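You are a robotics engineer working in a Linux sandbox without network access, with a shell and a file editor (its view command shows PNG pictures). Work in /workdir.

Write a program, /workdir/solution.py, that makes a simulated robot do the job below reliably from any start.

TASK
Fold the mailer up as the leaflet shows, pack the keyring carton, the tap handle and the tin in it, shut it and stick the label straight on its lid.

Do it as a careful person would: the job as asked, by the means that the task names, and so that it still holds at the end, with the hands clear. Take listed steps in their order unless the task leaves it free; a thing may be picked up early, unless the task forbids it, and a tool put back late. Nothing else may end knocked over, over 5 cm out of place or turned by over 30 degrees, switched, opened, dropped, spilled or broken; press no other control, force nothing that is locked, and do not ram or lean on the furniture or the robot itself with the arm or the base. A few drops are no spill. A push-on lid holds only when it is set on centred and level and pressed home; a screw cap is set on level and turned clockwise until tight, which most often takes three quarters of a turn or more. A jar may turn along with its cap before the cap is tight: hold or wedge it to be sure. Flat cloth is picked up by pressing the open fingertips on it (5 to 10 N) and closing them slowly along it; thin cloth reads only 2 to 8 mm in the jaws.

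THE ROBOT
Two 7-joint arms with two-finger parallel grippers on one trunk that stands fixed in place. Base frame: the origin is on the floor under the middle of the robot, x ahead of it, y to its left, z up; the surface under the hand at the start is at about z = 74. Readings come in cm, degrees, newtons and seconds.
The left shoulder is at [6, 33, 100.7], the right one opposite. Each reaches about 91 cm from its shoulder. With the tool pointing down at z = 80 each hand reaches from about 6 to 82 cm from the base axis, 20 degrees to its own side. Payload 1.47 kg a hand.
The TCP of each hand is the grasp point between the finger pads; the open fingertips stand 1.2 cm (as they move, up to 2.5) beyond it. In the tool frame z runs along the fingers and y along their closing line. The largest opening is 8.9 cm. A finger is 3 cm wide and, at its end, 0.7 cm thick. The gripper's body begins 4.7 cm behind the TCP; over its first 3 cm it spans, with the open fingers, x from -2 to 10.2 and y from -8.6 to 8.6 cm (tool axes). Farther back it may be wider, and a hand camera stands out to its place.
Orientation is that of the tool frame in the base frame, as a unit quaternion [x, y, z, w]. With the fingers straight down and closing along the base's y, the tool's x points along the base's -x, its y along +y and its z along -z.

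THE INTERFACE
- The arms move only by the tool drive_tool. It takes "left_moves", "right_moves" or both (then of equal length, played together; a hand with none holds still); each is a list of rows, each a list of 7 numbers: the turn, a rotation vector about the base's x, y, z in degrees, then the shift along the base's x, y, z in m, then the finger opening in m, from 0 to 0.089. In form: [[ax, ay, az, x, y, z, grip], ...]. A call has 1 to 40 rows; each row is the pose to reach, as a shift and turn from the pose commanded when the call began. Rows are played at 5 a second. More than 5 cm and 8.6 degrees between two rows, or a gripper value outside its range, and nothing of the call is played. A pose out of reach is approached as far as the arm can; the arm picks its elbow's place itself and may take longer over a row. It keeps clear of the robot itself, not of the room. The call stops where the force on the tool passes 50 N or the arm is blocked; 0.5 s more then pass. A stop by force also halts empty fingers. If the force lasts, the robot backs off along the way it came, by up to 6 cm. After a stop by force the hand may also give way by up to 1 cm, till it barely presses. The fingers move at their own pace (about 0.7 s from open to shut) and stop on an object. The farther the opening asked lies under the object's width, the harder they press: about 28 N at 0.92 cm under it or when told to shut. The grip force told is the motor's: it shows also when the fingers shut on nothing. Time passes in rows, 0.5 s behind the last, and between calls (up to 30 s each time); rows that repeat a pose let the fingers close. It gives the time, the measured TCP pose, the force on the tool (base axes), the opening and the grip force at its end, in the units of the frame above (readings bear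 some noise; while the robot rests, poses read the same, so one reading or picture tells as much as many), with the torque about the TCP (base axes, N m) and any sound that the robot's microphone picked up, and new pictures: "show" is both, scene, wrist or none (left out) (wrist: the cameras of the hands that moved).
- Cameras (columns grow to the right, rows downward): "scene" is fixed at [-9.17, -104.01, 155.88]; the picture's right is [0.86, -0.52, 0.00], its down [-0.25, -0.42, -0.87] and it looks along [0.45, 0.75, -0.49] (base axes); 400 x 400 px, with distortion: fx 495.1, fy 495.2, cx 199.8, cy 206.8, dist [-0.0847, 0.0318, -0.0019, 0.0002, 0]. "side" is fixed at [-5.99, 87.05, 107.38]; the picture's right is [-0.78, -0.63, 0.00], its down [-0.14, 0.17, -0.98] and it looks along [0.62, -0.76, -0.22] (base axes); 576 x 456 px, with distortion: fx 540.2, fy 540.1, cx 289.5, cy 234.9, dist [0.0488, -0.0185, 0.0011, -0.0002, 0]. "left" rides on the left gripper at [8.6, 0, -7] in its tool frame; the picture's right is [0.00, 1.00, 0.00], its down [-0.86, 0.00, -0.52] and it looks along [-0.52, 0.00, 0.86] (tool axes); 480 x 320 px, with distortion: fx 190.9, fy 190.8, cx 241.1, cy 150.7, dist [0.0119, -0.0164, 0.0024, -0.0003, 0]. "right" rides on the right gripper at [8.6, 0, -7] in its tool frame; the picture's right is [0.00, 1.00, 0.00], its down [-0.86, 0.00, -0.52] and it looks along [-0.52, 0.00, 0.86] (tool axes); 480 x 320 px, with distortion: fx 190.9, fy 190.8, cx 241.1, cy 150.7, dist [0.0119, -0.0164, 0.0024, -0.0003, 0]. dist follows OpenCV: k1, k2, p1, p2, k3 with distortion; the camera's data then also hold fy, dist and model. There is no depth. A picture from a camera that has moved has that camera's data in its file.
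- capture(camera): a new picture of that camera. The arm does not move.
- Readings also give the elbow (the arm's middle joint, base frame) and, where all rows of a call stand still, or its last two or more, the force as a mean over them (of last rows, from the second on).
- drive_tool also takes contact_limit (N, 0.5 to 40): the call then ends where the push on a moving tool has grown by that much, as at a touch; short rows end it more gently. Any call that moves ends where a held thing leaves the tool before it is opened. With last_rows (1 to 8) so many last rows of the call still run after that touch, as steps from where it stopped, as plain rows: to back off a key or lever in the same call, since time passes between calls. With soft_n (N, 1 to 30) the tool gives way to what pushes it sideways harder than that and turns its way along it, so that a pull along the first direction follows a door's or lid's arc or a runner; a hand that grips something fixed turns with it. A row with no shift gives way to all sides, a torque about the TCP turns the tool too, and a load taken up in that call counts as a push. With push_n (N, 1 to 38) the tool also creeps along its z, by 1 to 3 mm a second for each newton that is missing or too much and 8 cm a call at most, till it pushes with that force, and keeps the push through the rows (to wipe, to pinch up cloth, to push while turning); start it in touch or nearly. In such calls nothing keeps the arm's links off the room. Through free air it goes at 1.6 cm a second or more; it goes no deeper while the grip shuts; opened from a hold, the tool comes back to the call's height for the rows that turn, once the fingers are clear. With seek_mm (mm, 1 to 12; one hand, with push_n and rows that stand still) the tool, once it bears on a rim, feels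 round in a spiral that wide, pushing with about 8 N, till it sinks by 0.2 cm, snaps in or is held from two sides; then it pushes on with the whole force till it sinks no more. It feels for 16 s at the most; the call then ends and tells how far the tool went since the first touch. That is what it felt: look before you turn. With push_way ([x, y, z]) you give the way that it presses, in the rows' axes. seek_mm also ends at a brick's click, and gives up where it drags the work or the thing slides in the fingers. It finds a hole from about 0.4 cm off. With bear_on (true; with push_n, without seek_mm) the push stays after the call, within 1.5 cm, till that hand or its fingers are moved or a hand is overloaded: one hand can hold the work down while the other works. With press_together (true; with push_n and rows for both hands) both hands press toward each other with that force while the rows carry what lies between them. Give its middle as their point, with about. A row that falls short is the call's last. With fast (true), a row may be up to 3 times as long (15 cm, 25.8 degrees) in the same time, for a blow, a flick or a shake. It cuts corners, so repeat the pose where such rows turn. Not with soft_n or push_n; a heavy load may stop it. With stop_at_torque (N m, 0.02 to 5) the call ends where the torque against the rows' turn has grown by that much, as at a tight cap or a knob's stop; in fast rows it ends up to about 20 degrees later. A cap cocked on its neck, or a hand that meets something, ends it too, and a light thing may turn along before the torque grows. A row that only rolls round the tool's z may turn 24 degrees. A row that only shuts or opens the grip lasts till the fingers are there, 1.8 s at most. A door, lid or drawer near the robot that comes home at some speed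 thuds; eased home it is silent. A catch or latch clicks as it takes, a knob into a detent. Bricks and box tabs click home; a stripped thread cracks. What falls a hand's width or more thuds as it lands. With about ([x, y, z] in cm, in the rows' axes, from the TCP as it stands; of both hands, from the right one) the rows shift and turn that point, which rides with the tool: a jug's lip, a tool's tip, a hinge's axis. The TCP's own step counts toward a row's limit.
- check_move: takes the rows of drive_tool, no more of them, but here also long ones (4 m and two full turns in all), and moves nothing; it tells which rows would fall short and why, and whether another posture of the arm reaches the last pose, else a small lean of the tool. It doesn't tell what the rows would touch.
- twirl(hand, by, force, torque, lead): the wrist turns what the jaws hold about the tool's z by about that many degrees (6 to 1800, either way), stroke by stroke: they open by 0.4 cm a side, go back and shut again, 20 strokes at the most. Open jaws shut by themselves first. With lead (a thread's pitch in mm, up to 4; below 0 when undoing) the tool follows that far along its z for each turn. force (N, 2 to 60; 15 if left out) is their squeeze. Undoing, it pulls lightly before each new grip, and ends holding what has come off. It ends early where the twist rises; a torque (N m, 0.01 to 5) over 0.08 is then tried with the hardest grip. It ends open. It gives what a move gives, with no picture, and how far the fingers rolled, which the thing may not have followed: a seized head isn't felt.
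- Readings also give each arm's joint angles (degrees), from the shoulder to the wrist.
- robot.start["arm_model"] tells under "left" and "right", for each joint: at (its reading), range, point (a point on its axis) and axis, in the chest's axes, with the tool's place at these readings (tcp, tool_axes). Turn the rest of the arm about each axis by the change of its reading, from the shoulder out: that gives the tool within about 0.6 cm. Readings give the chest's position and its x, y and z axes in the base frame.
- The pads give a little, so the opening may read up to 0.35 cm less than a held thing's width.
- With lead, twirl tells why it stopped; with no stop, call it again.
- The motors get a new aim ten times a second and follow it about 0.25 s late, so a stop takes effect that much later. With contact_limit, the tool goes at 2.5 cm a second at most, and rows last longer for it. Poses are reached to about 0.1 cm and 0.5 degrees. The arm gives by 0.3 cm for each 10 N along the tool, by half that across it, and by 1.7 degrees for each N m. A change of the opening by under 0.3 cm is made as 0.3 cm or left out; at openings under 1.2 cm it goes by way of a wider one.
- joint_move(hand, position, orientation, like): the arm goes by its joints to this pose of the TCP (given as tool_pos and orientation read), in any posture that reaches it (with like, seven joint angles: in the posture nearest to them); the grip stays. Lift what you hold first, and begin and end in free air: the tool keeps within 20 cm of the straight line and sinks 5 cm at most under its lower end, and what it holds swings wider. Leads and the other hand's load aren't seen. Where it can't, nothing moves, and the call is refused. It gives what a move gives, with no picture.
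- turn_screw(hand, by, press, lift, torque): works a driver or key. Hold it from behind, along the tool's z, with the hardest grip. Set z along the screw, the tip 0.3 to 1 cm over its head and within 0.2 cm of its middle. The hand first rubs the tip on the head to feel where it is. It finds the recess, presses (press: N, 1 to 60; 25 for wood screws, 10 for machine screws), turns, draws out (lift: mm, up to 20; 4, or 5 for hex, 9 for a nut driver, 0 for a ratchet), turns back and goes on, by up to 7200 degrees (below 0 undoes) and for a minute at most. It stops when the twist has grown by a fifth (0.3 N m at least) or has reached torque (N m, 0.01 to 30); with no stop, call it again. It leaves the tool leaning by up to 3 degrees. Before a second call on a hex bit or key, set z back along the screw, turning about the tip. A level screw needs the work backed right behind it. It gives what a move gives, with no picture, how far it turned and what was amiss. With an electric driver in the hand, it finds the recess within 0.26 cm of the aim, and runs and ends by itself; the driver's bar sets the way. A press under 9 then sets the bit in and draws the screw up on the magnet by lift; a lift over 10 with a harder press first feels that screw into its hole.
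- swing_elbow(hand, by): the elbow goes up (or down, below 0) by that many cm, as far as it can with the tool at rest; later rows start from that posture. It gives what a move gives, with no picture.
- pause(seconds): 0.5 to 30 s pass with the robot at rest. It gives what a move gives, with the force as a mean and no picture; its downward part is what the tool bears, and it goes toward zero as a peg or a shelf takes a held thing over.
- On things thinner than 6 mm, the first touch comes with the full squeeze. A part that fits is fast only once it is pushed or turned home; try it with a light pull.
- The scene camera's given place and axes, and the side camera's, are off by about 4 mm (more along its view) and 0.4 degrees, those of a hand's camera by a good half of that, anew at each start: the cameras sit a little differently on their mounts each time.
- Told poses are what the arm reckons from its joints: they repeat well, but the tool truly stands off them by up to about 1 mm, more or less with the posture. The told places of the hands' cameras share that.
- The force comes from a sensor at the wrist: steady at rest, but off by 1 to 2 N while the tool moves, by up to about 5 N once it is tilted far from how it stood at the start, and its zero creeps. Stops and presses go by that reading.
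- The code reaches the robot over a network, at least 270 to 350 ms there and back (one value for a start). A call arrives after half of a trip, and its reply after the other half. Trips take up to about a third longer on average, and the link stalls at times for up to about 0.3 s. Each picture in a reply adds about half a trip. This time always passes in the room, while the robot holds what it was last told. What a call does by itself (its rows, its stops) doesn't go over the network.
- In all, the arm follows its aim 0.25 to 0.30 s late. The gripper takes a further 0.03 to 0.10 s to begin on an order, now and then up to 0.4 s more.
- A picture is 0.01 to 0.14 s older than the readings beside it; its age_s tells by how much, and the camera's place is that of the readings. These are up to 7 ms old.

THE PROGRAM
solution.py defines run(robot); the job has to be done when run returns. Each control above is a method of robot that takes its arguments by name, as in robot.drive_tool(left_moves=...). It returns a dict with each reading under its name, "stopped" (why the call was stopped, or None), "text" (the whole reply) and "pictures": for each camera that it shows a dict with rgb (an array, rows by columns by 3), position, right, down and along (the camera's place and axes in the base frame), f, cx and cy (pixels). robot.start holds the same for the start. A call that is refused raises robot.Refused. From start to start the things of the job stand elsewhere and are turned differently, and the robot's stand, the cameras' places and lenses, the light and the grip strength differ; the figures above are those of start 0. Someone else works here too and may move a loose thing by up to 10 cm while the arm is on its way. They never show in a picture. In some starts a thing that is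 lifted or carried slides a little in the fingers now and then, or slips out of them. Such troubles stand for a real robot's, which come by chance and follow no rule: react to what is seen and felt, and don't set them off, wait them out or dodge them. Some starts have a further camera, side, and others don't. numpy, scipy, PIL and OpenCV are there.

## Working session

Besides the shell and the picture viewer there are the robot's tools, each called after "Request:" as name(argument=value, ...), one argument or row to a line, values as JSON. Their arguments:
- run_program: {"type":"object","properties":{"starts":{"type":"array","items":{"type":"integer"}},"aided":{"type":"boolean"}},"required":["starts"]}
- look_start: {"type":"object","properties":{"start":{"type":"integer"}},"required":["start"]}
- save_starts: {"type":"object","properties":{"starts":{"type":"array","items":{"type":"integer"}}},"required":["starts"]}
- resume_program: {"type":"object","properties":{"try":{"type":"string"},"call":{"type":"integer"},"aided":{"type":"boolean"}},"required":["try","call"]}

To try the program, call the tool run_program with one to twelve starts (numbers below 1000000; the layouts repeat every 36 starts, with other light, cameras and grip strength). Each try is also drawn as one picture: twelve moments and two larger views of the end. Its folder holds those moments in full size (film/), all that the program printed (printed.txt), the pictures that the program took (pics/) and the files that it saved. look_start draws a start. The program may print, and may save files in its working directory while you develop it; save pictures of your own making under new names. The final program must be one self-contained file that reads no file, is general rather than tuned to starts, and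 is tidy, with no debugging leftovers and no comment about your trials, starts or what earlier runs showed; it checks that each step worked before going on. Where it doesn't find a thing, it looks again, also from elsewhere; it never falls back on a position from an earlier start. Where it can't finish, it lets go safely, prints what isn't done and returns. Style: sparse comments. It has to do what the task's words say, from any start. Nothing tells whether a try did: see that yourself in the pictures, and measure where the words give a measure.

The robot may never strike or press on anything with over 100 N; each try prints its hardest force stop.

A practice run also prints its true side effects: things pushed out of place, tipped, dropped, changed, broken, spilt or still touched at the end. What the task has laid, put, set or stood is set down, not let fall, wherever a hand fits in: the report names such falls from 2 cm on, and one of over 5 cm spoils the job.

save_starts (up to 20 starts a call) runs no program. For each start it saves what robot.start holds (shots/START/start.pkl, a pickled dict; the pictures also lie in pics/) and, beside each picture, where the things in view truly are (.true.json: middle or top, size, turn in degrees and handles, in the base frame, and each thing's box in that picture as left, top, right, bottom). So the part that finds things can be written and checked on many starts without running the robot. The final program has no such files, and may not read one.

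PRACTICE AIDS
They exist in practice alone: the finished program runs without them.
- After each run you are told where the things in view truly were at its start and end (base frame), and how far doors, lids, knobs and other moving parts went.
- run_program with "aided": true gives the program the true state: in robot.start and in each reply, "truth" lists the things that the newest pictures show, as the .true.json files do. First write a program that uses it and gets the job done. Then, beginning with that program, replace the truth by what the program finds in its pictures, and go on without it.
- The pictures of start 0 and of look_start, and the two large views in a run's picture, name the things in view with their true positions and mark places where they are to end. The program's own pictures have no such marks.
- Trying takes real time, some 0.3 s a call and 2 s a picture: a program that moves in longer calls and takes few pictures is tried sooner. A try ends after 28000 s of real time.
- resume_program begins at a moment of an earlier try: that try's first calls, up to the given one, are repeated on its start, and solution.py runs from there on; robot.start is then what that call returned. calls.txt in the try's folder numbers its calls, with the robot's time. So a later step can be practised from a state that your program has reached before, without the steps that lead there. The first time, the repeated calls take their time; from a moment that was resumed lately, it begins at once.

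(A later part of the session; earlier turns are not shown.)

Request:
run_program(
  starts=[25,22,1,0],
  aided=true,
)

```text
start 25: the program ran to its end; ended at 46 s after 17 calls; force stops 1, the hardest at 50 N; side effects: so box is still touched; picture: runs/013_start25/film.png
truly, at the start (base frame, cm): mailer middle [54.2, -6.9, 74.1], turned -83.0 degrees; keyring carton middle [58.1, 32.5, 74.8], turned 125.0 degrees; mailer inside top [54.6, -6.8, 74.3], turned -83.0 degrees; tap handle middle [36.6, 16.6, 74.9], turned 168.0 degrees; tin middle [63.0, 15.9, 74.9], turned -27.0 degrees; label middle [43.0, -44.5, 81.6], turned -59.0 degrees; mailer right front ear middle [47.3, -19.1, 74.1], turned to -0.0 degrees (shut 90.0, open 0.0); mailer front wall middle [45.7, -7.9, 74.1], turned to 0.0 degrees (shut 90.0, open 0.0); mailer left inner wall middle [51.6, 13.1, 74.1], turned to -0.0 degrees (shut 90.0, open 0.0); mailer right outer wall middle [55.8, -19.5, 74.1], turned to -0.0 degrees (shut 90.0, open 0.0); mailer left wall top middle [52.1, 9.5, 74.1], turned to -0.0 degrees (shut 90.0, open 0.0); mailer right wall top middle [56.2, -23.2, 74.1], turned to -0.0 degrees (shut 90.0, open 0.0); mailer left front ear middle [44.4, 3.3, 74.1], turned to -0.0 degrees (shut 90.0, open 0.0); mailer left outer wall middle [52.6, 5.8, 74.1], turned to -0.0 degrees (shut 90.0, open 0.0); mailer right inner wall middle [56.7, -26.8, 74.1], turned to -0.0 degrees (shut 90.0, open 0.0); label feeder middle [48.3, -41.3, 77.7], turned -59.0 degrees
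truly, at the end (base frame, cm): mailer middle [54.6, -7.1, 74.1], turned -83.0 degrees; keyring carton middle [58.1, 32.5, 74.8], turned 125.0 degrees; mailer inside top [55.0, -7.0, 74.3], turned -83.0 degrees; tap handle middle [36.6, 16.6, 74.9], turned 168.0 degrees; tin middle [63.0, 15.9, 74.9], turned -27.0 degrees; label middle [43.0, -44.5, 81.6], turned -59.0 degrees; mailer back wall middle [63.1, -6.0, 74.1], turned to 0.0 degrees (shut 90.0, open 0.0); mailer front wall middle [46.2, -8.2, 74.2], turned to 0.1 degrees (shut 90.0, open 0.0); mailer right front ear middle [47.8, -19.3, 74.2], turned to 0.2 degrees (shut 90.0, open 0.0); mailer right back ear middle [64.4, -17.2, 74.2], turned to 0.2 degrees (shut 90.0, open 0.0); mailer left back ear middle [61.5, 5.2, 74.2], turned to 0.0 degrees (shut 90.0, open 0.0); mailer right outer wall middle [56.3, -19.7, 74.2], turned to 0.1 degrees (shut 90.0, open 0.0); mailer left outer wall middle [53.0, 5.6, 74.2], turned to 0.0 degrees (shut 90.0, open 0.0); mailer lid middle [71.4, -4.9, 74.1], turned to -0.0 degrees (shut 90.0, open 0.0); mailer left front ear middle [44.8, 3.0, 74.2], turned to 0.0 degrees (shut 90.0, open 0.0); mailer right wall top middle [56.8, -23.4, 74.2], turned to -0.0 degrees (shut 90.0, open 0.0)
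truly, parts that move: mailer right front ear turns from 90 (shut) to 0 (open) degrees: -0 at the start, -0 to 0.2 on the way, 0.2 at the end; mailer front wall turns from 90 (shut) to 0 (open) degrees: 0 at the start, 0 to 0.2 on the way, 0.1 at the end; mailer left inner wall turns from 90 (shut) to 0 (open) degrees: -0 at the start, -0 to -0 on the way, -0 at the end; mailer right outer wall turns from 90 (shut) to 0 (open) degrees: -0 at the start, -0 to 0.2 on the way, 0.1 at the end; mailer left wall top turns from 90 (shut) to 0 (open) degrees: -0 at the start, -0 to -0 on the way, -0 at the end; mailer right wall top turns from 90 (shut) to 0 (open) degrees: -0 at the start, -0 to -0 on the way, -0 at the end; mailer left front ear turns from 90 (shut) to 0 (open) degrees: -0 at the start, -0 to -0 on the way, 0 at the end; mailer left outer wall turns from 90 (shut) to 0 (open) degrees: -0 at the start, -0 to 0.2 on the way, 0 at the end
[10] held L[-7.1, 3.5, 25.1] R[0.0, 0.2, -0.1] |  | ([54.4, -7.0, 74.1], -83.0, 0)
table 2.47
STOPPED stopped in row 7 (left hand): the force on the tool passed its limit at 50 N (the readings are from after the stop); the commanded pose is now the measured one
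[16] lifted L[-0.6, 0.5, 2.1] R[0.0, 0.3, 0.1] |  | ([54.6, -7.1, 74.1], -83.0, 0)
[-13.12  -2.94   2.39]
[17] let go L[-0.2, 1.0, 2.3] R[1.6, 0.1, 2.2] |  | ([54.6, -7.1, 74.1], -83.0, 0)
[19] under L[-0.9, 0.3, 2.5] R[0.3, -1.4, -0.3] |  | ([54.6, -7.1, 74.1], -83.0, 0)
[22] to 35 L[-0.8, 0.6, 2.3] R[0.4, -1.2, -0.6] |  | ([54.6, -7.1, 74.1], -83.0, 0)
[24] to 65 L[-0.4, 0.3, 2.4] R[0.2, -1.1, -0.5] |  | ([54.6, -7.1, 74.1], -83.0, 0)
[26] to 95 L[-0.6, 0.8, 2.5] R[0.2, -1.1, -0.5] |  | ([54.6, -7.1, 74.1], -83.0, 0)
[28] to 125 L[-0.4, 0.7, 2.6] R[0.5, -1.5, -0.1] |  | ([54.6, -7.1, 74.1], -83.0, 0)
[30] to 140 L[-0.4, 0.7, 2.8] R[0.1, -1.1, -0.7] |  | ([54.6, -7.1, 74.1], -83.0, 0)
[33] back L[-0.5, 0.6, 2.5] R[0.7, -1.0, -0.8] |  | ([54.6, -7.1, 74.1], -83.0, 0)
[37] again L[-0.6, 0.4, 2.6] R[0.2, -1.2, -0.6] |  | ([54.6, -7.1, 74.1], -83.0, 0)
[42] again L[0.0, 0.5, 2.7] R[0.4, -1.0, -0.3] |  | ([54.6, -7.1, 74.1], -83.0, 0)
[46] again L[-0.1, 0.6, 2.8] R[0.4, -1.0, -0.2] |  | ([54.6, -7.1, 74.1], -83.0, 0)

start 22: the program ran to its end; ended at 34 s after 15 calls; force stops 1, the hardest at 50 N; side effects: so box is still touched; picture: runs/013_start22/film.png
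truly, at the start (base frame, cm): mailer middle [50.2, -9.5, 74.1], turned -102.0 degrees; keyring carton middle [60.2, 35.3, 74.8], turned 62.0 degrees; mailer inside top [50.6, -9.6, 74.3], turned -102.0 degrees; tap handle middle [48.8, 19.8, 74.9], turned 10.0 degrees; tin middle [49.2, 36.9, 74.9], turned -173.0 degrees; label middle [52.7, -42.6, 81.6], turned -83.0 degrees; mailer right front ear middle [39.7, -18.8, 74.1], turned to -0.0 degrees (shut 90.0, open 0.0); mailer right outer wall middle [47.6, -22.0, 74.1], turned to -0.0 degrees (shut 90.0, open 0.0); mailer front wall middle [41.8, -7.8, 74.1], turned to 0.0 degrees (shut 90.0, open 0.0); mailer right wall top middle [46.9, -25.6, 74.1], turned to -0.0 degrees (shut 90.0, open 0.0); mailer right inner wall middle [46.1, -29.2, 74.1], turned to -0.0 degrees (shut 90.0, open 0.0); mailer right back ear middle [56.1, -22.2, 74.1], turned to 0.0 degrees (shut 90.0, open 0.0); mailer back wall middle [58.6, -11.2, 74.1], turned to -0.0 degrees (shut 90.0, open 0.0); mailer left front ear middle [44.2, 3.2, 74.1], turned to -0.0 degrees (shut 90.0, open 0.0); mailer left inner wall middle [54.2, 10.2, 74.1], turned to -0.0 degrees (shut 90.0, open 0.0); mailer left outer wall middle [52.7, 3.0, 74.1], turned to -0.0 degrees (shut 90.0, open 0.0)
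truly, at the end (base frame, cm): mailer middle [50.5, -9.3, 74.1], turned -101.0 degrees; keyring carton middle [60.2, 35.3, 74.8], turned 62.0 degrees; mailer inside top [50.9, -9.4, 74.3], turned -101.0 degrees; tap handle middle [48.8, 19.8, 74.9], turned 10.0 degrees; tin middle [49.2, 36.9, 74.9], turned -173.0 degrees; label middle [52.7, -42.6, 81.5], turned -83.0 degrees; mailer right inner wall middle [46.5, -29.0, 74.2], turned to -0.5 degrees (shut 90.0, open 0.0); mailer back wall middle [58.9, -11.0, 74.1], turned to 0.0 degrees (shut 90.0, open 0.0); mailer front wall middle [42.1, -7.6, 74.2], turned to 0.1 degrees (shut 90.0, open 0.0); mailer right wall top middle [47.2, -25.5, 74.2], turned to -0.4 degrees (shut 90.0, open 0.0); mailer left outer wall middle [53.0, 3.2, 74.2], turned to 0.0 degrees (shut 90.0, open 0.0); mailer right outer wall middle [48.0, -21.8, 74.2], turned to 0.5 degrees (shut 90.0, open 0.0); mailer left back ear middle [60.9, 0.1, 74.2], turned to 0.0 degrees (shut 90.0, open 0.0); mailer left front ear middle [44.4, 3.4, 74.2], turned to 0.0 degrees (shut 90.0, open 0.0); mailer left wall top middle [53.7, 6.9, 74.2], turned to -0.0 degrees (shut 90.0, open 0.0); mailer right front ear middle [40.0, -18.7, 74.2], turned to 0.0 degrees (shut 90.0, open 0.0)
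truly, parts that move: mailer right front ear turns from 90 (shut) to 0 (open) degrees: -0 at the start, -0 to -0 on the way, 0 at the end; mailer right outer wall turns from 90 (shut) to 0 (open) degrees: -0 at the start, -0 to 1.1 on the way, 0.5 at the end; mailer front wall turns from 90 (shut) to 0 (open) degrees: 0 at the start, 0 to 0.1 on the way, 0.1 at the end; mailer right wall top turns from 90 (shut) to 0 (open) degrees: -0 at the start, -1 to 0.3 on the way, -0.4 at the end; mailer right inner wall turns from 90 (shut) to 0 (open) degrees: -0 at the start, -1.1 to 0.5 on the way, -0.5 at the end; mailer right back ear turns from 90 (shut) to 0 (open) degrees: 0 at the start, 0 to 0 on the way, 0 at the end; mailer back wall turns from 90 (shut) to 0 (open) degrees: -0 at the start, -0 to -0 on the way, 0 at the end; mailer left front ear turns from 90 (shut) to 0 (open) degrees: -0 at the start, -0 to -0 on the way, 0 at the end
[8] held L[-5.0, 3.9, 19.5] R[0.1, 0.0, 0.0] |  | ([50.2, -9.5, 74.1], -102.0, 0)
table 2.47
[16] lifted L[-4.8, 3.3, 19.6] R[-0.1, -0.5, -0.8] |  | ([50.2, -9.5, 74.1], -101.0, 0)
[  2.59 -22.94   8.39]
[18] let go L[-4.4, 3.5, 19.4] R[-0.1, 0.2, -0.3] |  | ([50.2, -9.5, 74.1], -101.0, 0)
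STOPPED stopped in row 7 (right hand): the force on the tool passed its limit at 50 N (the readings are from after the stop); the commanded pose is now the measured one
[20] under L[-0.4, 1.3, 2.7] R[0.6, -1.2, 2.3] | RIW=-1 ROW=1 RWT=-1 | ([50.3, -9.4, 74.1], -101.0, 0)
[24] to (60, 10.0) L[-0.4, 0.9, 3.4] R[0.2, -0.4, 0.0] | RIW=-1 ROW=1 RWT=-1 | ([50.3, -9.4, 74.1], -102.0, 0)
[26] to (90, 40) L[0.5, 4.9, 3.6] R[-0.9, -6.3, 0.9] | ROW=1 RWT=-1 | ([50.4, -9.3, 74.1], -102.0, 0)
[28] to (90, 90) L[0.8, 6.3, 4.1] R[-0.8, -5.7, -1.2] | ROW=1 | ([50.5, -9.2, 74.1], -101.0, 0)
  off right 1.29 1.3 [44.5, 12.0, -32.0, 135.7, 71.3, 40.8, -124.5] ['stops so far: 1, the hardest at 50 N']
[30] to (90, 130) L[6.5, -4.1, 0.1] R[-7.2, -4.9, 24.9] |  | ([50.5, -9.3, 74.1], -101.0, 0)
  off right 1.33 1.3 [32.5, 5.1, -43.0, 141.8, 53.6, 49.3, -130.4] ['stops so far: 1, the hardest at 50 N']
[33] let go L[0.0, 1.2, 3.7] R[-0.1, -0.1, -0.1] |  | ([50.5, -9.3, 74.1], -101.0, 0)

start 1: the program ran to its end; ended at 22 s after 8 calls; force stops 0; side effects: so box is still touched; picture: runs/013_start1/film.png
truly, at the start (base frame, cm): mailer middle [46.5, -10.5, 74.1], turned -90.0 degrees; keyring carton middle [53.1, 44.8, 74.8], turned -97.0 degrees; mailer inside top [46.9, -10.5, 74.3], turned -90.0 degrees; tap handle middle [60.2, 21.6, 74.9], turned -161.0 degrees; tin middle [42.0, 24.7, 74.9], turned -23.0 degrees; label middle [62.3, -32.5, 81.6], turned -116.0 degrees; mailer front wall middle [38.0, -10.6, 74.1], turned to 0.0 degrees (shut 90.0, open 0.0); mailer right outer wall middle [46.6, -23.2, 74.1], turned to -0.0 degrees (shut 90.0, open 0.0); mailer right front ear middle [38.2, -21.8, 74.1], turned to -0.0 degrees (shut 90.0, open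 0.0); mailer back wall middle [55.1, -10.4, 74.1], turned to -0.0 degrees (shut 90.0, open 0.0); mailer right wall top middle [46.7, -27.0, 74.1], turned to -0.0 degrees (shut 90.0, open 0.0); mailer right back ear middle [55.0, -21.7, 74.1], turned to 0.0 degrees (shut 90.0, open 0.0); mailer left front ear middle [38.0, 0.7, 74.1], turned to -0.0 degrees (shut 90.0, open 0.0); mailer left outer wall middle [46.4, 2.3, 74.1], turned to -0.0 degrees (shut 90.0, open 0.0); mailer right inner wall middle [46.7, -30.6, 74.1], turned to -0.0 degrees (shut 90.0, open 0.0); mailer left back ear middle [54.8, 0.9, 74.1], turned to 0.0 degrees (shut 90.0, open 0.0)
truly, at the end (base frame, cm): mailer middle [46.6, -10.6, 74.1], turned -90.0 degrees; keyring carton middle [53.1, 44.8, 74.8], turned -97.0 degrees; mailer inside top [47.0, -10.6, 74.3], turned -90.0 degrees; tap handle middle [60.2, 21.6, 74.9], turned -161.0 degrees; tin middle [42.0, 24.7, 74.9], turned -23.0 degrees; label middle [62.3, -32.5, 81.6], turned -116.0 degrees; mailer back wall middle [55.2, -10.6, 74.2], turned to 0.5 degrees (shut 90.0, open 0.0); mailer front wall middle [38.1, -10.7, 74.2], turned to 0.0 degrees (shut 90.0, open 0.0); mailer right lid wing middle [63.5, -21.2, 74.2], turned to 1.2 degrees (shut 90.0, open 0.0); mailer left outer wall middle [46.5, 2.1, 74.1], turned to 0.0 degrees (shut 90.0, open 0.0); mailer left back ear middle [54.9, 0.7, 74.2], turned to 0.0 degrees (shut 90.0, open 0.0); mailer right back ear middle [55.1, -21.8, 74.2], turned to 0.0 degrees (shut 90.0, open 0.0); mailer right outer wall middle [46.7, -23.4, 74.2], turned to 0.1 degrees (shut 90.0, open 0.0); mailer lid middle [63.5, -10.5, 74.2], turned to -0.7 degrees (shut 90.0, open 0.0); mailer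 tuck flap middle [71.6, -10.5, 74.2], turned to -0.1 degrees (shut 90.0, open 0.0); mailer left front ear middle [38.1, 0.6, 74.2], turned to 0.0 degrees (shut 90.0, open 0.0)
truly, parts that move: mailer front wall turns from 90 (shut) to 0 (open) degrees: 0 at the start, 0 to 0 on the way, 0 at the end; mailer right outer wall turns from 90 (shut) to 0 (open) degrees: -0 at the start, -0 to 0.1 on the way, 0.1 at the end; mailer right front ear turns from 90 (shut) to 0 (open) degrees: -0 at the start, -0 to -0 on the way, -0 at the end; mailer back wall turns from 90 (shut) to 0 (open) degrees: -0 at the start, -0 to 0.5 on the way, 0.5 at the end; mailer right wall top turns from 90 (shut) to 0 (open) degrees: -0 at the start, -0 to -0 on the way, -0 at the end; mailer right back ear turns from 90 (shut) to 0 (open) degrees: 0 at the start, 0 to 0 on the way, 0 at the end; mailer left front ear turns from 90 (shut) to 0 (open) degrees: -0 at the start, -0 to -0 on the way, 0 at the end; mailer left outer wall turns from 90 (shut) to 0 (open) degrees: -0 at the start, -0 to -0 on the way, 0 at the end
  off left 4.29 1.6 [48.1, 21.0, -2.7, 112.2, -14.2, 38.5, -123.2] ['left hand out of reach, approached as far as the arm can: row 26 (row 26: the arm would meet the other arm; short by 1.3 cm and 0.0 degrees)']
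  off right 1.28 7.0 [38.3, 47.1, -39.2, 82.5, 31.7, 61.9, 3.3] ['left hand out of reach, approached as far as the arm can: row 26 (row 26: the arm would meet the other arm; short by 1.3 cm and 0.0 degrees)']
[11] held L[-3.7, 2.8, 15.1] R[0.0, 0.0, 0.0] |  | ([46.6, -10.6, 74.1], -89.0, 0)
table 2.49
[19] lifted L[-3.3, 2.5, 14.5] R[0.0, -0.2, 0.1] | L=-1 RLW=1 | ([46.6, -10.6, 74.1], -90.0, 0)
[19.21 -9.78 10.26]
[21] let go L[-3.6, 2.3, 14.6] R[0.0, -0.2, 0.0] | L=-1 RLW=1 | ([46.6, -10.6, 74.1], -90.0, 0)

start 0: the program ran to its end; ended at 26 s after 12 calls; force stops 0; side effects: none; picture: runs/013_start0/film.png
truly, at the start (base frame, cm): mailer middle [41.9, -0.4, 74.1], turned -100.0 degrees; keyring carton middle [64.9, 17.5, 74.8], turned 1.0 degrees; mailer inside top [42.3, -0.4, 74.3], turned -100.0 degrees; tap handle middle [52.5, 32.3, 74.9], turned 118.0 degrees; tin middle [35.6, 27.1, 74.9], turned 21.0 degrees; label middle [54.5, -34.6, 81.6], turned -61.0 degrees; mailer right outer wall middle [39.7, -12.9, 74.1], turned to -0.0 degrees (shut 90.0, open 0.0); mailer left inner wall middle [45.3, 19.5, 74.1], turned to -0.0 degrees (shut 90.0, open 0.0); mailer right front ear middle [31.7, -10.0, 74.1], turned to -0.0 degrees (shut 90.0, open 0.0); mailer right wall top middle [39.0, -16.6, 74.1], turned to -0.0 degrees (shut 90.0, open 0.0); mailer right inner wall middle [38.4, -20.2, 74.1], turned to -0.0 degrees (shut 90.0, open 0.0); mailer left wall top middle [44.7, 15.9, 74.1], turned to -0.0 degrees (shut 90.0, open 0.0); mailer right back ear middle [48.2, -12.9, 74.1], turned to 0.0 degrees (shut 90.0, open 0.0); mailer front wall middle [33.5, 1.1, 74.1], turned to 0.0 degrees (shut 90.0, open 0.0);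 mailer back wall middle [50.3, -1.8, 74.1], turned to -0.0 degrees (shut 90.0, open 0.0); mailer left outer wall middle [44.1, 12.2, 74.1], turned to -0.0 degrees (shut 90.0, open 0.0)
truly, at the end (base frame, cm): mailer middle [41.9, -0.4, 74.1], turned -100.0 degrees; keyring carton middle [64.9, 17.5, 74.8], turned 1.0 degrees; mailer inside top [42.3, -0.4, 74.3], turned -100.0 degrees; tap handle middle [52.5, 32.3, 74.9], turned 118.0 degrees; tin middle [35.6, 27.1, 74.9], turned 21.0 degrees; label middle [50.7, -36.9, 81.5], turned -61.0 degrees; label feeder middle [56.2, -33.9, 77.7], turned -63.0 degrees; mailer right inner wall middle [38.4, -20.2, 74.1], turned to -0.0 degrees (shut 90.0, open 0.0); mailer right wall top middle [39.0, -16.6, 74.1], turned to -0.0 degrees (shut 90.0, open 0.0); mailer back wall middle [50.3, -1.8, 74.1], turned to -0.0 degrees (shut 90.0, open 0.0); mailer right back ear middle [48.2, -12.9, 74.1], turned to 0.0 degrees (shut 90.0, open 0.0); mailer right lid wing middle [56.7, -13.8, 74.1], turned to 0.0 degrees (shut 90.0, open 0.0); mailer front wall middle [33.5, 1.1, 74.1], turned to 0.0 degrees (shut 90.0, open 0.0); mailer left back ear middle [52.1, 9.3, 74.1], turned to 0.0 degrees (shut 90.0, open 0.0); mailer right outer wall middle [39.7, -12.9, 74.1], turned to -0.0 degrees (shut 90.0, open 0.0); mailer left outer wall middle [44.1, 12.2, 74.1], turned to -0.0 degrees (shut 90.0, open 0.0)
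truly, parts that move: mailer right outer wall turns from 90 (shut) to 0 (open) degrees: -0 at the start, -0 to -0 on the way, -0 at the end; mailer left inner wall turns from 90 (shut) to 0 (open) degrees: -0 at the start, -0 to -0 on the way, -0 at the end; mailer right front ear turns from 90 (shut) to 0 (open) degrees: -0 at the start, -0 to -0 on the way, -0 at the end; mailer right wall top turns from 90 (shut) to 0 (open) degrees: -0 at the start, -0 to -0 on the way, -0 at the end; mailer right inner wall turns from 90 (shut) to 0 (open) degrees: -0 at the start, -0 to -0 on the way, -0 at the end; mailer left wall top turns from 90 (shut) to 0 (open) degrees: -0 at the start, -0 to -0 on the way, -0 at the end; mailer right back ear turns from 90 (shut) to 0 (open) degrees: 0 at the start, 0 to 0 on the way, 0 at the end; mailer front wall turns from 90 (shut) to 0 (open) degrees: 0 at the start, 0 to 0 on the way, 0 at the end
[57.4, 30.6, -92.0, 161.8, 118.2, 93.6, 120.7]
[10] at L[0.1, -0.1, -0.2] R[0.2, -0.3, 0.0] |  | ([41.9, -0.4, 74.1], -100.0, 0)
[13] shut L[0.2, 0.0, -0.3] R[-1.4, -0.2, 0.2] |  | ([41.9, -0.4, 74.1], -100.0, 0)
0.25
[14] pull 0.3 L[0.2, 0.2, -0.3] R[4.0, 1.8, -3.0] |  | ([41.9, -0.4, 74.1], -100.0, 0)
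{'name': 'label', 'centre': [54.5, -34.6, 81.6], 'size': [8.9, 4.4, 0.0], 'yaw': -62.0, 'tilt': 0, 'foot_top_z': [81.6, 81.6]}
  off right 0.61 0.5 [40.9, 35.3, -63.1, 154.4, 132.9, 93.0, 117.0] []
[16] pull 0.7 L[0.1, 0.2, -0.2] R[7.2, 3.9, -11.6] |  | ([41.9, -0.4, 74.1], -100.0, 0)
{'name': 'label', 'centre': [54.3, -34.6, 81.7], 'size': [8.9, 4.4, 0.0], 'yaw': -62.0, 'tilt': 1, 'foot_top_z': [81.7, 81.8]}
[18] pull 1.5 L[0.1, 0.3, -0.3] R[5.9, 4.4, -11.0] |  | ([41.9, -0.4, 74.1], -100.0, 0)
{'name': 'label', 'centre': [53.2, -35.4, 82.2], 'size': [8.9, 4.4, 0.0], 'yaw': -62.0, 'tilt': 3, 'foot_top_z': [82.1, 82.4]}
[20] pull 3 L[0.1, 0.3, -0.4] R[5.6, 3.4, -11.6] |  | ([41.9, -0.4, 74.1], -100.0, 0)
{'name': 'label', 'centre': [51.9, -36.2, 82.9], 'size': [8.9, 4.4, 0.0], 'yaw': -62.0, 'tilt': 7, 'foot_top_z': [82.6, 83.2]}
{'name': 'label', 'centre': [51.0, -36.6, 81.6], 'size': [8.9, 4.4, 0.0], 'yaw': -62.0, 'tilt': 0, 'foot_top_z': [81.5, 81.6]}
  off right 0.54 0.5 [78.3, 35.9, -96.1, 152.8, 107.4, 61.4, 144.7] []
{'name': 'label', 'centre': [50.7, -36.9, 81.5], 'size': [8.9, 4.4, 0.0], 'yaw': -61.0, 'tilt': 0, 'foot_top_z': [81.5, 81.6]}
```

```bash
cd /workdir; ls runs | tail -4
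```

```text
013_start0
013_start1
013_start22
013_start25
```

```bash
cd /workdir; cat dev.py; cat solution.py; ls runs runs/013_start0 runs/013_start0/pics runs/013_start0/film
```

```text
import numpy as np, json, pickle
from scipy.spatial.transform import Rotation as Rot, Slerp
DOWN=Rot.from_quat([0,1,0,0])
def rz(d): return Rot.from_euler('z',d,degrees=True)
def ry(d): return Rot.from_euler('y',d,degrees=True)
def rx(d): return Rot.from_euler('x',d,degrees=True)
def axes(z,y):
    z=np.array(z,float); z/=np.linalg.norm(z); y=np.array(y,float); y-=z*(y@z); y/=np.linalg.norm(y)
    return Rot.from_matrix(np.c_[np.cross(y,z),y,z])
class Bot:
    def __init__(s,robot):
        s.r=robot; s.last=robot.start; s.cmd={}; s.grip={}
        for h in ('left','right'):
            s.sync(h); s.grip[h]=min(8.9,s.last[h+'_opening'])
    def sync(s,h):
        s.cmd[h]=(np.array(s.last[h+'_tool_pos'],float),Rot.from_quat(s.last[h+'_orientation']))
    def pos(s,h): return np.array(s.last[h+'_tool_pos'],float)
    def force(s,h): return np.array(s.last[h+'_ft_force'],float)
    def go(s,left=None,right=None,step=3.0,turn=8.0,show=None,hold=0,**kw):
        """left/right: lists of (p,R,grip) waypoints of equal length"""
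        ways={h:w for h,w in (('left',left),('right',right)) if w is not None}
        ways={h:([w] if isinstance(w,tuple) else w) for h,w in ways.items()}
        cur={h:(s.cmd[h][0],s.cmd[h][1],s.grip[h]) for h in ways}
        rows={h:[] for h in ways}
        for k in range(len(next(iter(ways.values())))):
            nxt={}; n=1
            for h in ways:
                p,R,g=ways[h][k]; p0,R0,g0=cur[h]
                p=p0 if p is None else np.array(p,float); R=R0 if R is None else R; g=g0 if g is None else g
                nxt[h]=(p,R,g)
                n=max(n,int(np.ceil(np.linalg.norm(p-p0)/step-1e-6)),int(np.ceil(np.degrees((R*R0.inv()).magnitude())/turn-1e-6)))
            for h in ways:
                p,R,g=nxt[h]; p0,R0,g0=cur[h]; rv=(R*R0.inv()).as_rotvec()
                for i in range(1,n+1):
                    t=i/n; rows[h].append((p0+(p-p0)*t,Rot.from_rotvec(rv*t)*R0,g0+(g-g0)*t))
            cur=nxt
        for h in ways: rows[h]+=[rows[h][-1]]*hold
        N=len(next(iter(rows.values())))
        for a in range(0,N,40):
            args={}
            for h in ways:
                p0,R0=s.cmd[h]
                args[h+'_moves']=[[*map(float,np.degrees((R*R0.inv()).as_rotvec())),*map(float,(p-p0)/100),float(np.clip(g/100,0,0.089))] for p,R,g in rows[h][a:a+40]]
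            if show and a+40>=N: args['show']=show
            s.last=s.r.drive_tool(**args,**kw)
            for h in ways:
                p,R,g=rows[h][a:a+40][-1]; s.cmd[h]=(p,R); s.grip[h]=g
            if s.last['stopped']:
                if 'as much as was asked' not in s.last['stopped']: print('STOPPED',s.last['stopped'])
                for h in ways: s.sync(h)
                break
        for h in ways:
            e=np.linalg.norm(s.pos(h)-s.cmd[h][0]); ea=np.degrees((Rot.from_quat(s.last[h+'_orientation'])*s.cmd[h][1].inv()).magnitude())
            if 'push_n' in kw: s.sync(h)
            elif e>0.5 or ea>2.5:
                print('  off',h,round(e,2),round(ea,1), s.last[h+'_joint angles'],notes(s.last)); s.sync(h)
        return s.last
    def snap(s,cam):
        r=s.r.capture(camera=cam); s.cap=r; return r
def truth(r): 
    t=r.get('truth',[])
    if isinstance(t,dict): t=t.get('things',t)
    return {x['name']:x for x in t}
def angles(r):
    return {n.replace('mailer ',''):round(t['now']) for n,t in truth(r).items() if 'now' in t}
class Frame:
    def __init__(s,o,psi): s.o=np.array([o[0],o[1],74.0]); s.psi=psi; s.R=rz(psi)
    def p(s,u,v,w): return s.o+s.R.apply([u,v,w])
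    def inv(s,p): return s.R.inv().apply(np.array(p)-s.o)
def tframe(r):
    T=truth(r); m=T['mailer']; psi=np.radians(m['yaw']+90); o=np.array(m['centre'][:2])
    a=[np.arctan2(*((np.array(t['pivot'][:2])-o)[::-1]))+(np.pi/2 if 'right' in n else -np.pi/2) for n,t in T.items() if 'inner' in n or 'wall top' in n]
    d=[(x-psi+np.pi)%(2*np.pi)-np.pi for x in a]; d=[x for x in d if abs(x)<0.02]
    if d: psi+=np.mean(d)
    return Frame(o,np.degrees(psi))
def short(n): return ''.join(w[0] for w in n.split()).upper()
def rep(b,tag=''):
    r=b.last; T=truth(r); m=T.get('mailer')
    a=' '.join(f'{short(n)}={v}' for n,v in sorted(angles(r).items()) if v!=0)
    print(f"[{r['clock']:.0f}] {tag} L{np.round(b.force('left'),1).tolist()} R{np.round(b.force('right'),1).tolist()} | {a} |",(m['centre'],m['yaw'],m['tilt']) if m else '')

def notes(r):
    return [l[:250] for l in r['text'].split('\n') if not l.startswith(('left_','right_','clock','chest','left joints','right joints','truth'))]
def reach(g): return float(np.interp(g,[0,3,6,7.5,8.9],[2.45,2.47,2.08,1.72,1.2]))
def tipw(F,uvw,R,g=0,at=(0,0)):
    """pose whose fingertip point (tool x,y = at) is at uvw; R in frame F"""
    R=F.R*R
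    return (F.p(*uvw)-R.apply([at[0],at[1],reach(g)]),R,g)
FING=np.array([[x,y*s,-z] for x in (-1.5,1.5) for s in (-1,1) for z in np.arange(0,4.01,0.1) for y in (0.4,)]+
              [[x,s*min(0.4+z,1.2),-z] for x in (-0.8,0.8) for s in (-1,1) for z in np.arange(0,4.01,0.1)])
def touch(hinge,out,a,R,r,L):
    """tip-centre position (frame coords) so that shut fingers touch the outer face of a panel at angle a, tip at radius r"""
    hinge=np.array(hinge,float); out=np.array(out,float); c,s=np.cos(np.radians(a)),np.sin(np.radians(a))
    rad=out*c+np.array([0,0,s]); n=-out*s+np.array([0,0,c])
    P=R.apply(FING); k=P@rad+r<=L
    if not k.any(): k=P@rad<=(P@rad).min()+0.05
    return hinge+rad*r-n*(0.14+(P[k]@n).max())
def low(R): return -R.apply(FING)[:,2].min()
import sys; sys.path.insert(0,'/workdir')
from dev import *
def press(b,h,F,uv,R,n,g=8.9,at=(0,0)):
    b.go(**{h:[tipw(F,(*uv,0.8),R,g,at)]+[(None,None,None)]})
    b.go(**{h:(None,None,None)},hold=9,push_n=n,push_way=[0,0,-1],bear_on=True)
def flift(b,F,edge,out,R,L,amax,N,at):
    edge=np.array(edge,float); out=np.array(out,float)
    p=edge+out*0.6
    b.go(right=tipw(F,(*p[:2],0.5),R,0,at))
    b.go(right=tipw(F,(*p[:2],-0.5),R,0,at),step=0.12,contact_limit=2,show='wrist')
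    p0=b.pos('right')+[0,0,0.04]; print('table',round(p0[2]-74,2))
    way=F.R.apply(-out)
    rows=[(p0,None,None)]*7+[(p0+way*L*(1-np.cos(a))+[0,0,L*np.sin(a)],None,None) for a in np.radians(np.linspace(0,amax,11)[1:])]
    b.go(right=rows,push_n=N,push_way=way.tolist()); rep(b,'lifted'); print(F.inv(b.pos('right')).round(2))
    b.go(right=(b.pos('right')-way*(1.2+L*(1-np.cos(np.radians(amax)))),None,None),hold=1); rep(b,'let go')
def front(b,F):
    RL=rz(180)*DOWN; RR=ry(-10)*DOWN
    b.go(left=[(None,rz(90)*DOWN,None),tipw(F,(2.5,0,8),RL,8.9)],right=[tipw(F,(-15,-20,20),DOWN),tipw(F,(-15,-3,5),DOWN)])
    press(b,'left',F,(2.5,0),RL,25); rep(b,'held')
    flift(b,F,(-12,-3,0),(-1,0,0),DOWN,6.85,30,7,(-1.5,0))
    F=tframe(b.last); R=ry(-30)*DOWN
    P=[touch((-5.15,-3,0.14),(-1,0,0),a,R,5.8 if a<50 else 5.3,6.85) for a in range(0,141,5)]
    for p in P: p[2]=max(p[2],low(R)+0.1)
    b.go(right=[tipw(F,P[0]+[-2,0,0],R),tipw(F,P[1],R)]); rep(b,'under')
    for i in range(2,29,6): b.go(right=[tipw(F,p,R) for p in P[i:i+6]],hold=1); rep(b,f'to {min(140,5*i+25)}')
    b.go(right=[tipw(F,p,R) for p in P[::-2][:8]],hold=1); rep(b,'back')
    for k in range(3):
        b.go(right=[tipw(F,p,R) for p in P[14::2]]+[tipw(F,p,R) for p in P[::-2][:8]],hold=1); rep(b,'again')
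def lid(b,F):
    RL=ry(-15)*DOWN; RR=rz(-18)*rz(-180)*DOWN
    b.go(left=[(None,None,None),tipw(F,(2.5,1,8),RL,8.9)],right=[tipw(F,(15,-15,20),rz(-100)*DOWN),tipw(F,(22,-11,5),RR)])
    press(b,'left',F,(2.5,1),RL,15); rep(b,'held')
    flift(b,F,(20.3,-10.2,0),(0.95,-0.32,0),RR,15.5,30,5,(-1.5,0))
    b.snap('side')
def side(b,F):
    RL=rx(-15)*DOWN; RL=rx(-15)*rz(90)*DOWN; RR=rz(-90)*DOWN
    b.go(left=[(None,None,None),tipw(F,(0,3,8),RL,6)],right=[(None,None,None),tipw(F,(0,-25,5),RR)])
    press(b,'left',F,(0,2),RL,20,6); rep(b,'held')
    flift(b,F,(2.6,-23.4,0),(0,-1,0),RR,14,25,4,(1.5,0))
    F=tframe(b.last); R=rx(35)*rz(-90)*DOWN
    def pt(a,c):
        h=np.array([0,-9.33,0.14])+7.15*np.array([0,-np.cos(np.radians(a)),np.sin(np.radians(a))])
        p=touch(h,(0,-1,0),a+c,R,5.6,6.9); p[2]=max(p[2],low(R)+0.1); return tipw(F,p,R)
    b.go(right=[tipw(F,(0,-25.5,1.1),R),pt(5,0)]); rep(b,'under')
    for seg in ([(a,a/6) for a in range(10,61,5)],[(a,10+(a-60)) for a in range(65,91,5)],[(90,c) for c in range(50,91,10)],[(90,c) for c in range(100,131,10)]):
        b.go(right=[pt(*x) for x in seg],hold=1); rep(b,f'to {seg[-1]}')
    b.snap('side')
    b.go(right=[pt(90,90),pt(70,70),pt(45,50),pt(30,30)],hold=1); rep(b,'let go')
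    b.snap('side')
def label(b,F):
    T=truth(b.last)['label']; F=Frame(T['centre'],T['yaw']+90); F.o[2]=81.55
    R=axes([np.cos(np.radians(15)),0,-np.sin(np.radians(15))],[0,0,1])
    p,Rw,g=tipw(F,(-7,0,1.5),R,2)
    b.go(right=(None,None,2),left=([45,0,100],None,None))
    b.last=b.r.joint_move(hand='right',position=(p+[0,0,4]).tolist(),orientation=Rw.as_quat().tolist()); b.sync('right'); print(b.last['right_joint angles'])
    b.go(right=[tipw(F,(-6,0,0),R,2),tipw(F,(-1.2,0,-0.1),R,2)],show='wrist'); rep(b,'at')
    b.go(right=(None,None,0),hold=3); rep(b,'shut'); print(b.last['right_opening'])
    for d in (0.3,0.7,1.5,3):
        b.go(right=tipw(F,(-1.2-d,0,-0.1+d/2),R,0),step=0.3,hold=1); rep(b,f'pull {d}'); print(truth(b.last).get('label'))
    b.snap('right'); b.snap('scene')
    b.go(right=(None,None,3),hold=3,show='wrist'); print(truth(b.last).get('label'))
    b.go(right=(None,F.R*ry(30)*R,3),hold=3,show='both'); print(truth(b.last).get('label'))
def run(robot):
    b=Bot(robot); F=tframe(robot.start)
    {54:front,50:side,46:lid,42:label}[round(F.o[0])](b,F)
runs:
003_start0
004_start24
005_start25
006_start25
007_start25
008_start25
009_start25
010_start24
011_start24
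012_start24
013_start0
013_start1
013_start22
013_start25

runs/013_start0:
calls.txt
film
film.png
pics
printed.txt
solution.py

runs/013_start0/film:
00_0s.png
01_9s.png
02_9s.png
03_14s.png
04_14s.png
05_20s.png
06_20s.png
07_21s.png
08_21s.png
09_26s.png
10_26s.png
11_26s.png

runs/013_start0/pics:
000_left.json
000_left.png
000_right.json
000_right.png
000_scene.json
000_scene.png
000_side.json
000_side.png
004_right.json
004_right.png
012_right.json
012_right.png
013_scene.json
013_scene.png
014_right.json
014_right.png
015_right.json
015_right.png
015_scene.json
015_scene.png
```

```bash
cd /workdir; cat runs/013_start0/printed.txt | cut -c1-400; cat mont.py; python3 mont.py -r 2 1.5 runs/013_start0/pics/004_right.png runs/013_start0/pics/012_right.png runs/013_start0/pics/014_right.png runs/013_start0/pics/015_right.png
```

```text
[57.4, 30.6, -92.0, 161.8, 118.2, 93.6, 120.7]
[10] at L[0.1, -0.1, -0.2] R[0.2, -0.3, 0.0] |  | ([41.9, -0.4, 74.1], -100.0, 0)
[13] shut L[0.2, 0.0, -0.3] R[-1.4, -0.2, 0.2] |  | ([41.9, -0.4, 74.1], -100.0, 0)
0.25
[14] pull 0.3 L[0.2, 0.2, -0.3] R[4.0, 1.8, -3.0] |  | ([41.9, -0.4, 74.1], -100.0, 0)
{'name': 'label', 'centre': [54.5, -34.6, 81.6], 'size': [8.9, 4.4, 0.0], 'yaw': -62.0, 'tilt': 0, 'foot_top_z': [81.6, 81.6]}
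  off right 0.61 0.5 [40.9, 35.3, -63.1, 154.4, 132.9, 93.0, 117.0] []
[16] pull 0.7 L[0.1, 0.2, -0.2] R[7.2, 3.9, -11.6] |  | ([41.9, -0.4, 74.1], -100.0, 0)
{'name': 'label', 'centre': [54.3, -34.6, 81.7], 'size': [8.9, 4.4, 0.0], 'yaw': -62.0, 'tilt': 1, 'foot_top_z': [81.7, 81.8]}
[18] pull 1.5 L[0.1, 0.3, -0.3] R[5.9, 4.4, -11.0] |  | ([41.9, -0.4, 74.1], -100.0, 0)
{'name': 'label', 'centre': [53.2, -35.4, 82.2], 'size': [8.9, 4.4, 0.0], 'yaw': -62.0, 'tilt': 3, 'foot_top_z': [82.1, 82.4]}
[20] pull 3 L[0.1, 0.3, -0.4] R[5.6, 3.4, -11.6] |  | ([41.9, -0.4, 74.1], -100.0, 0)
{'name': 'label', 'centre': [51.9, -36.2, 82.9], 'size': [8.9, 4.4, 0.0], 'yaw': -62.0, 'tilt': 7, 'foot_top_z': [82.6, 83.2]}
{'name': 'label', 'centre': [51.0, -36.6, 81.6], 'size': [8.9, 4.4, 0.0], 'yaw': -62.0, 'tilt': 0, 'foot_top_z': [81.5, 81.6]}
  off right 0.54 0.5 [78.3, 35.9, -96.1, 152.8, 107.4, 61.4, 144.7] []
{'name': 'label', 'centre': [50.7, -36.9, 81.5], 'size': [8.9, 4.4, 0.0], 'yaw': -61.0, 'tilt': 0, 'foot_top_z': [81.5, 81.6]}
import sys
from PIL import Image, ImageDraw
import os
def mont(files,n,scale,out,rot=False):
    ims=[Image.open(f).convert('RGB') for f in files]
    if rot: ims=[i.rotate(180) for i in ims]
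    ims=[i.resize((int(i.width*scale),int(i.height*scale)),Image.LANCZOS) for i in ims]
    w=max(i.width for i in ims); h=max(i.height for i in ims)
    M=Image.new('RGB',(w*n,h*((len(ims)+n-1)//n)))
    for k,i in enumerate(ims):
        ImageDraw.Draw(i).text((3,3),os.path.basename(files[k]),fill=(255,255,0))
        M.paste(i,((k%n)*w,(k//n)*h))
    M.save(out)
if __name__=='__main__':
    a=sys.argv[1:]; rot='-r' in a; a=[x for x in a if x!='-r']
    mont(a[2:],int(a[0]),float(a[1]),'/tmp/m.png',rot)
```

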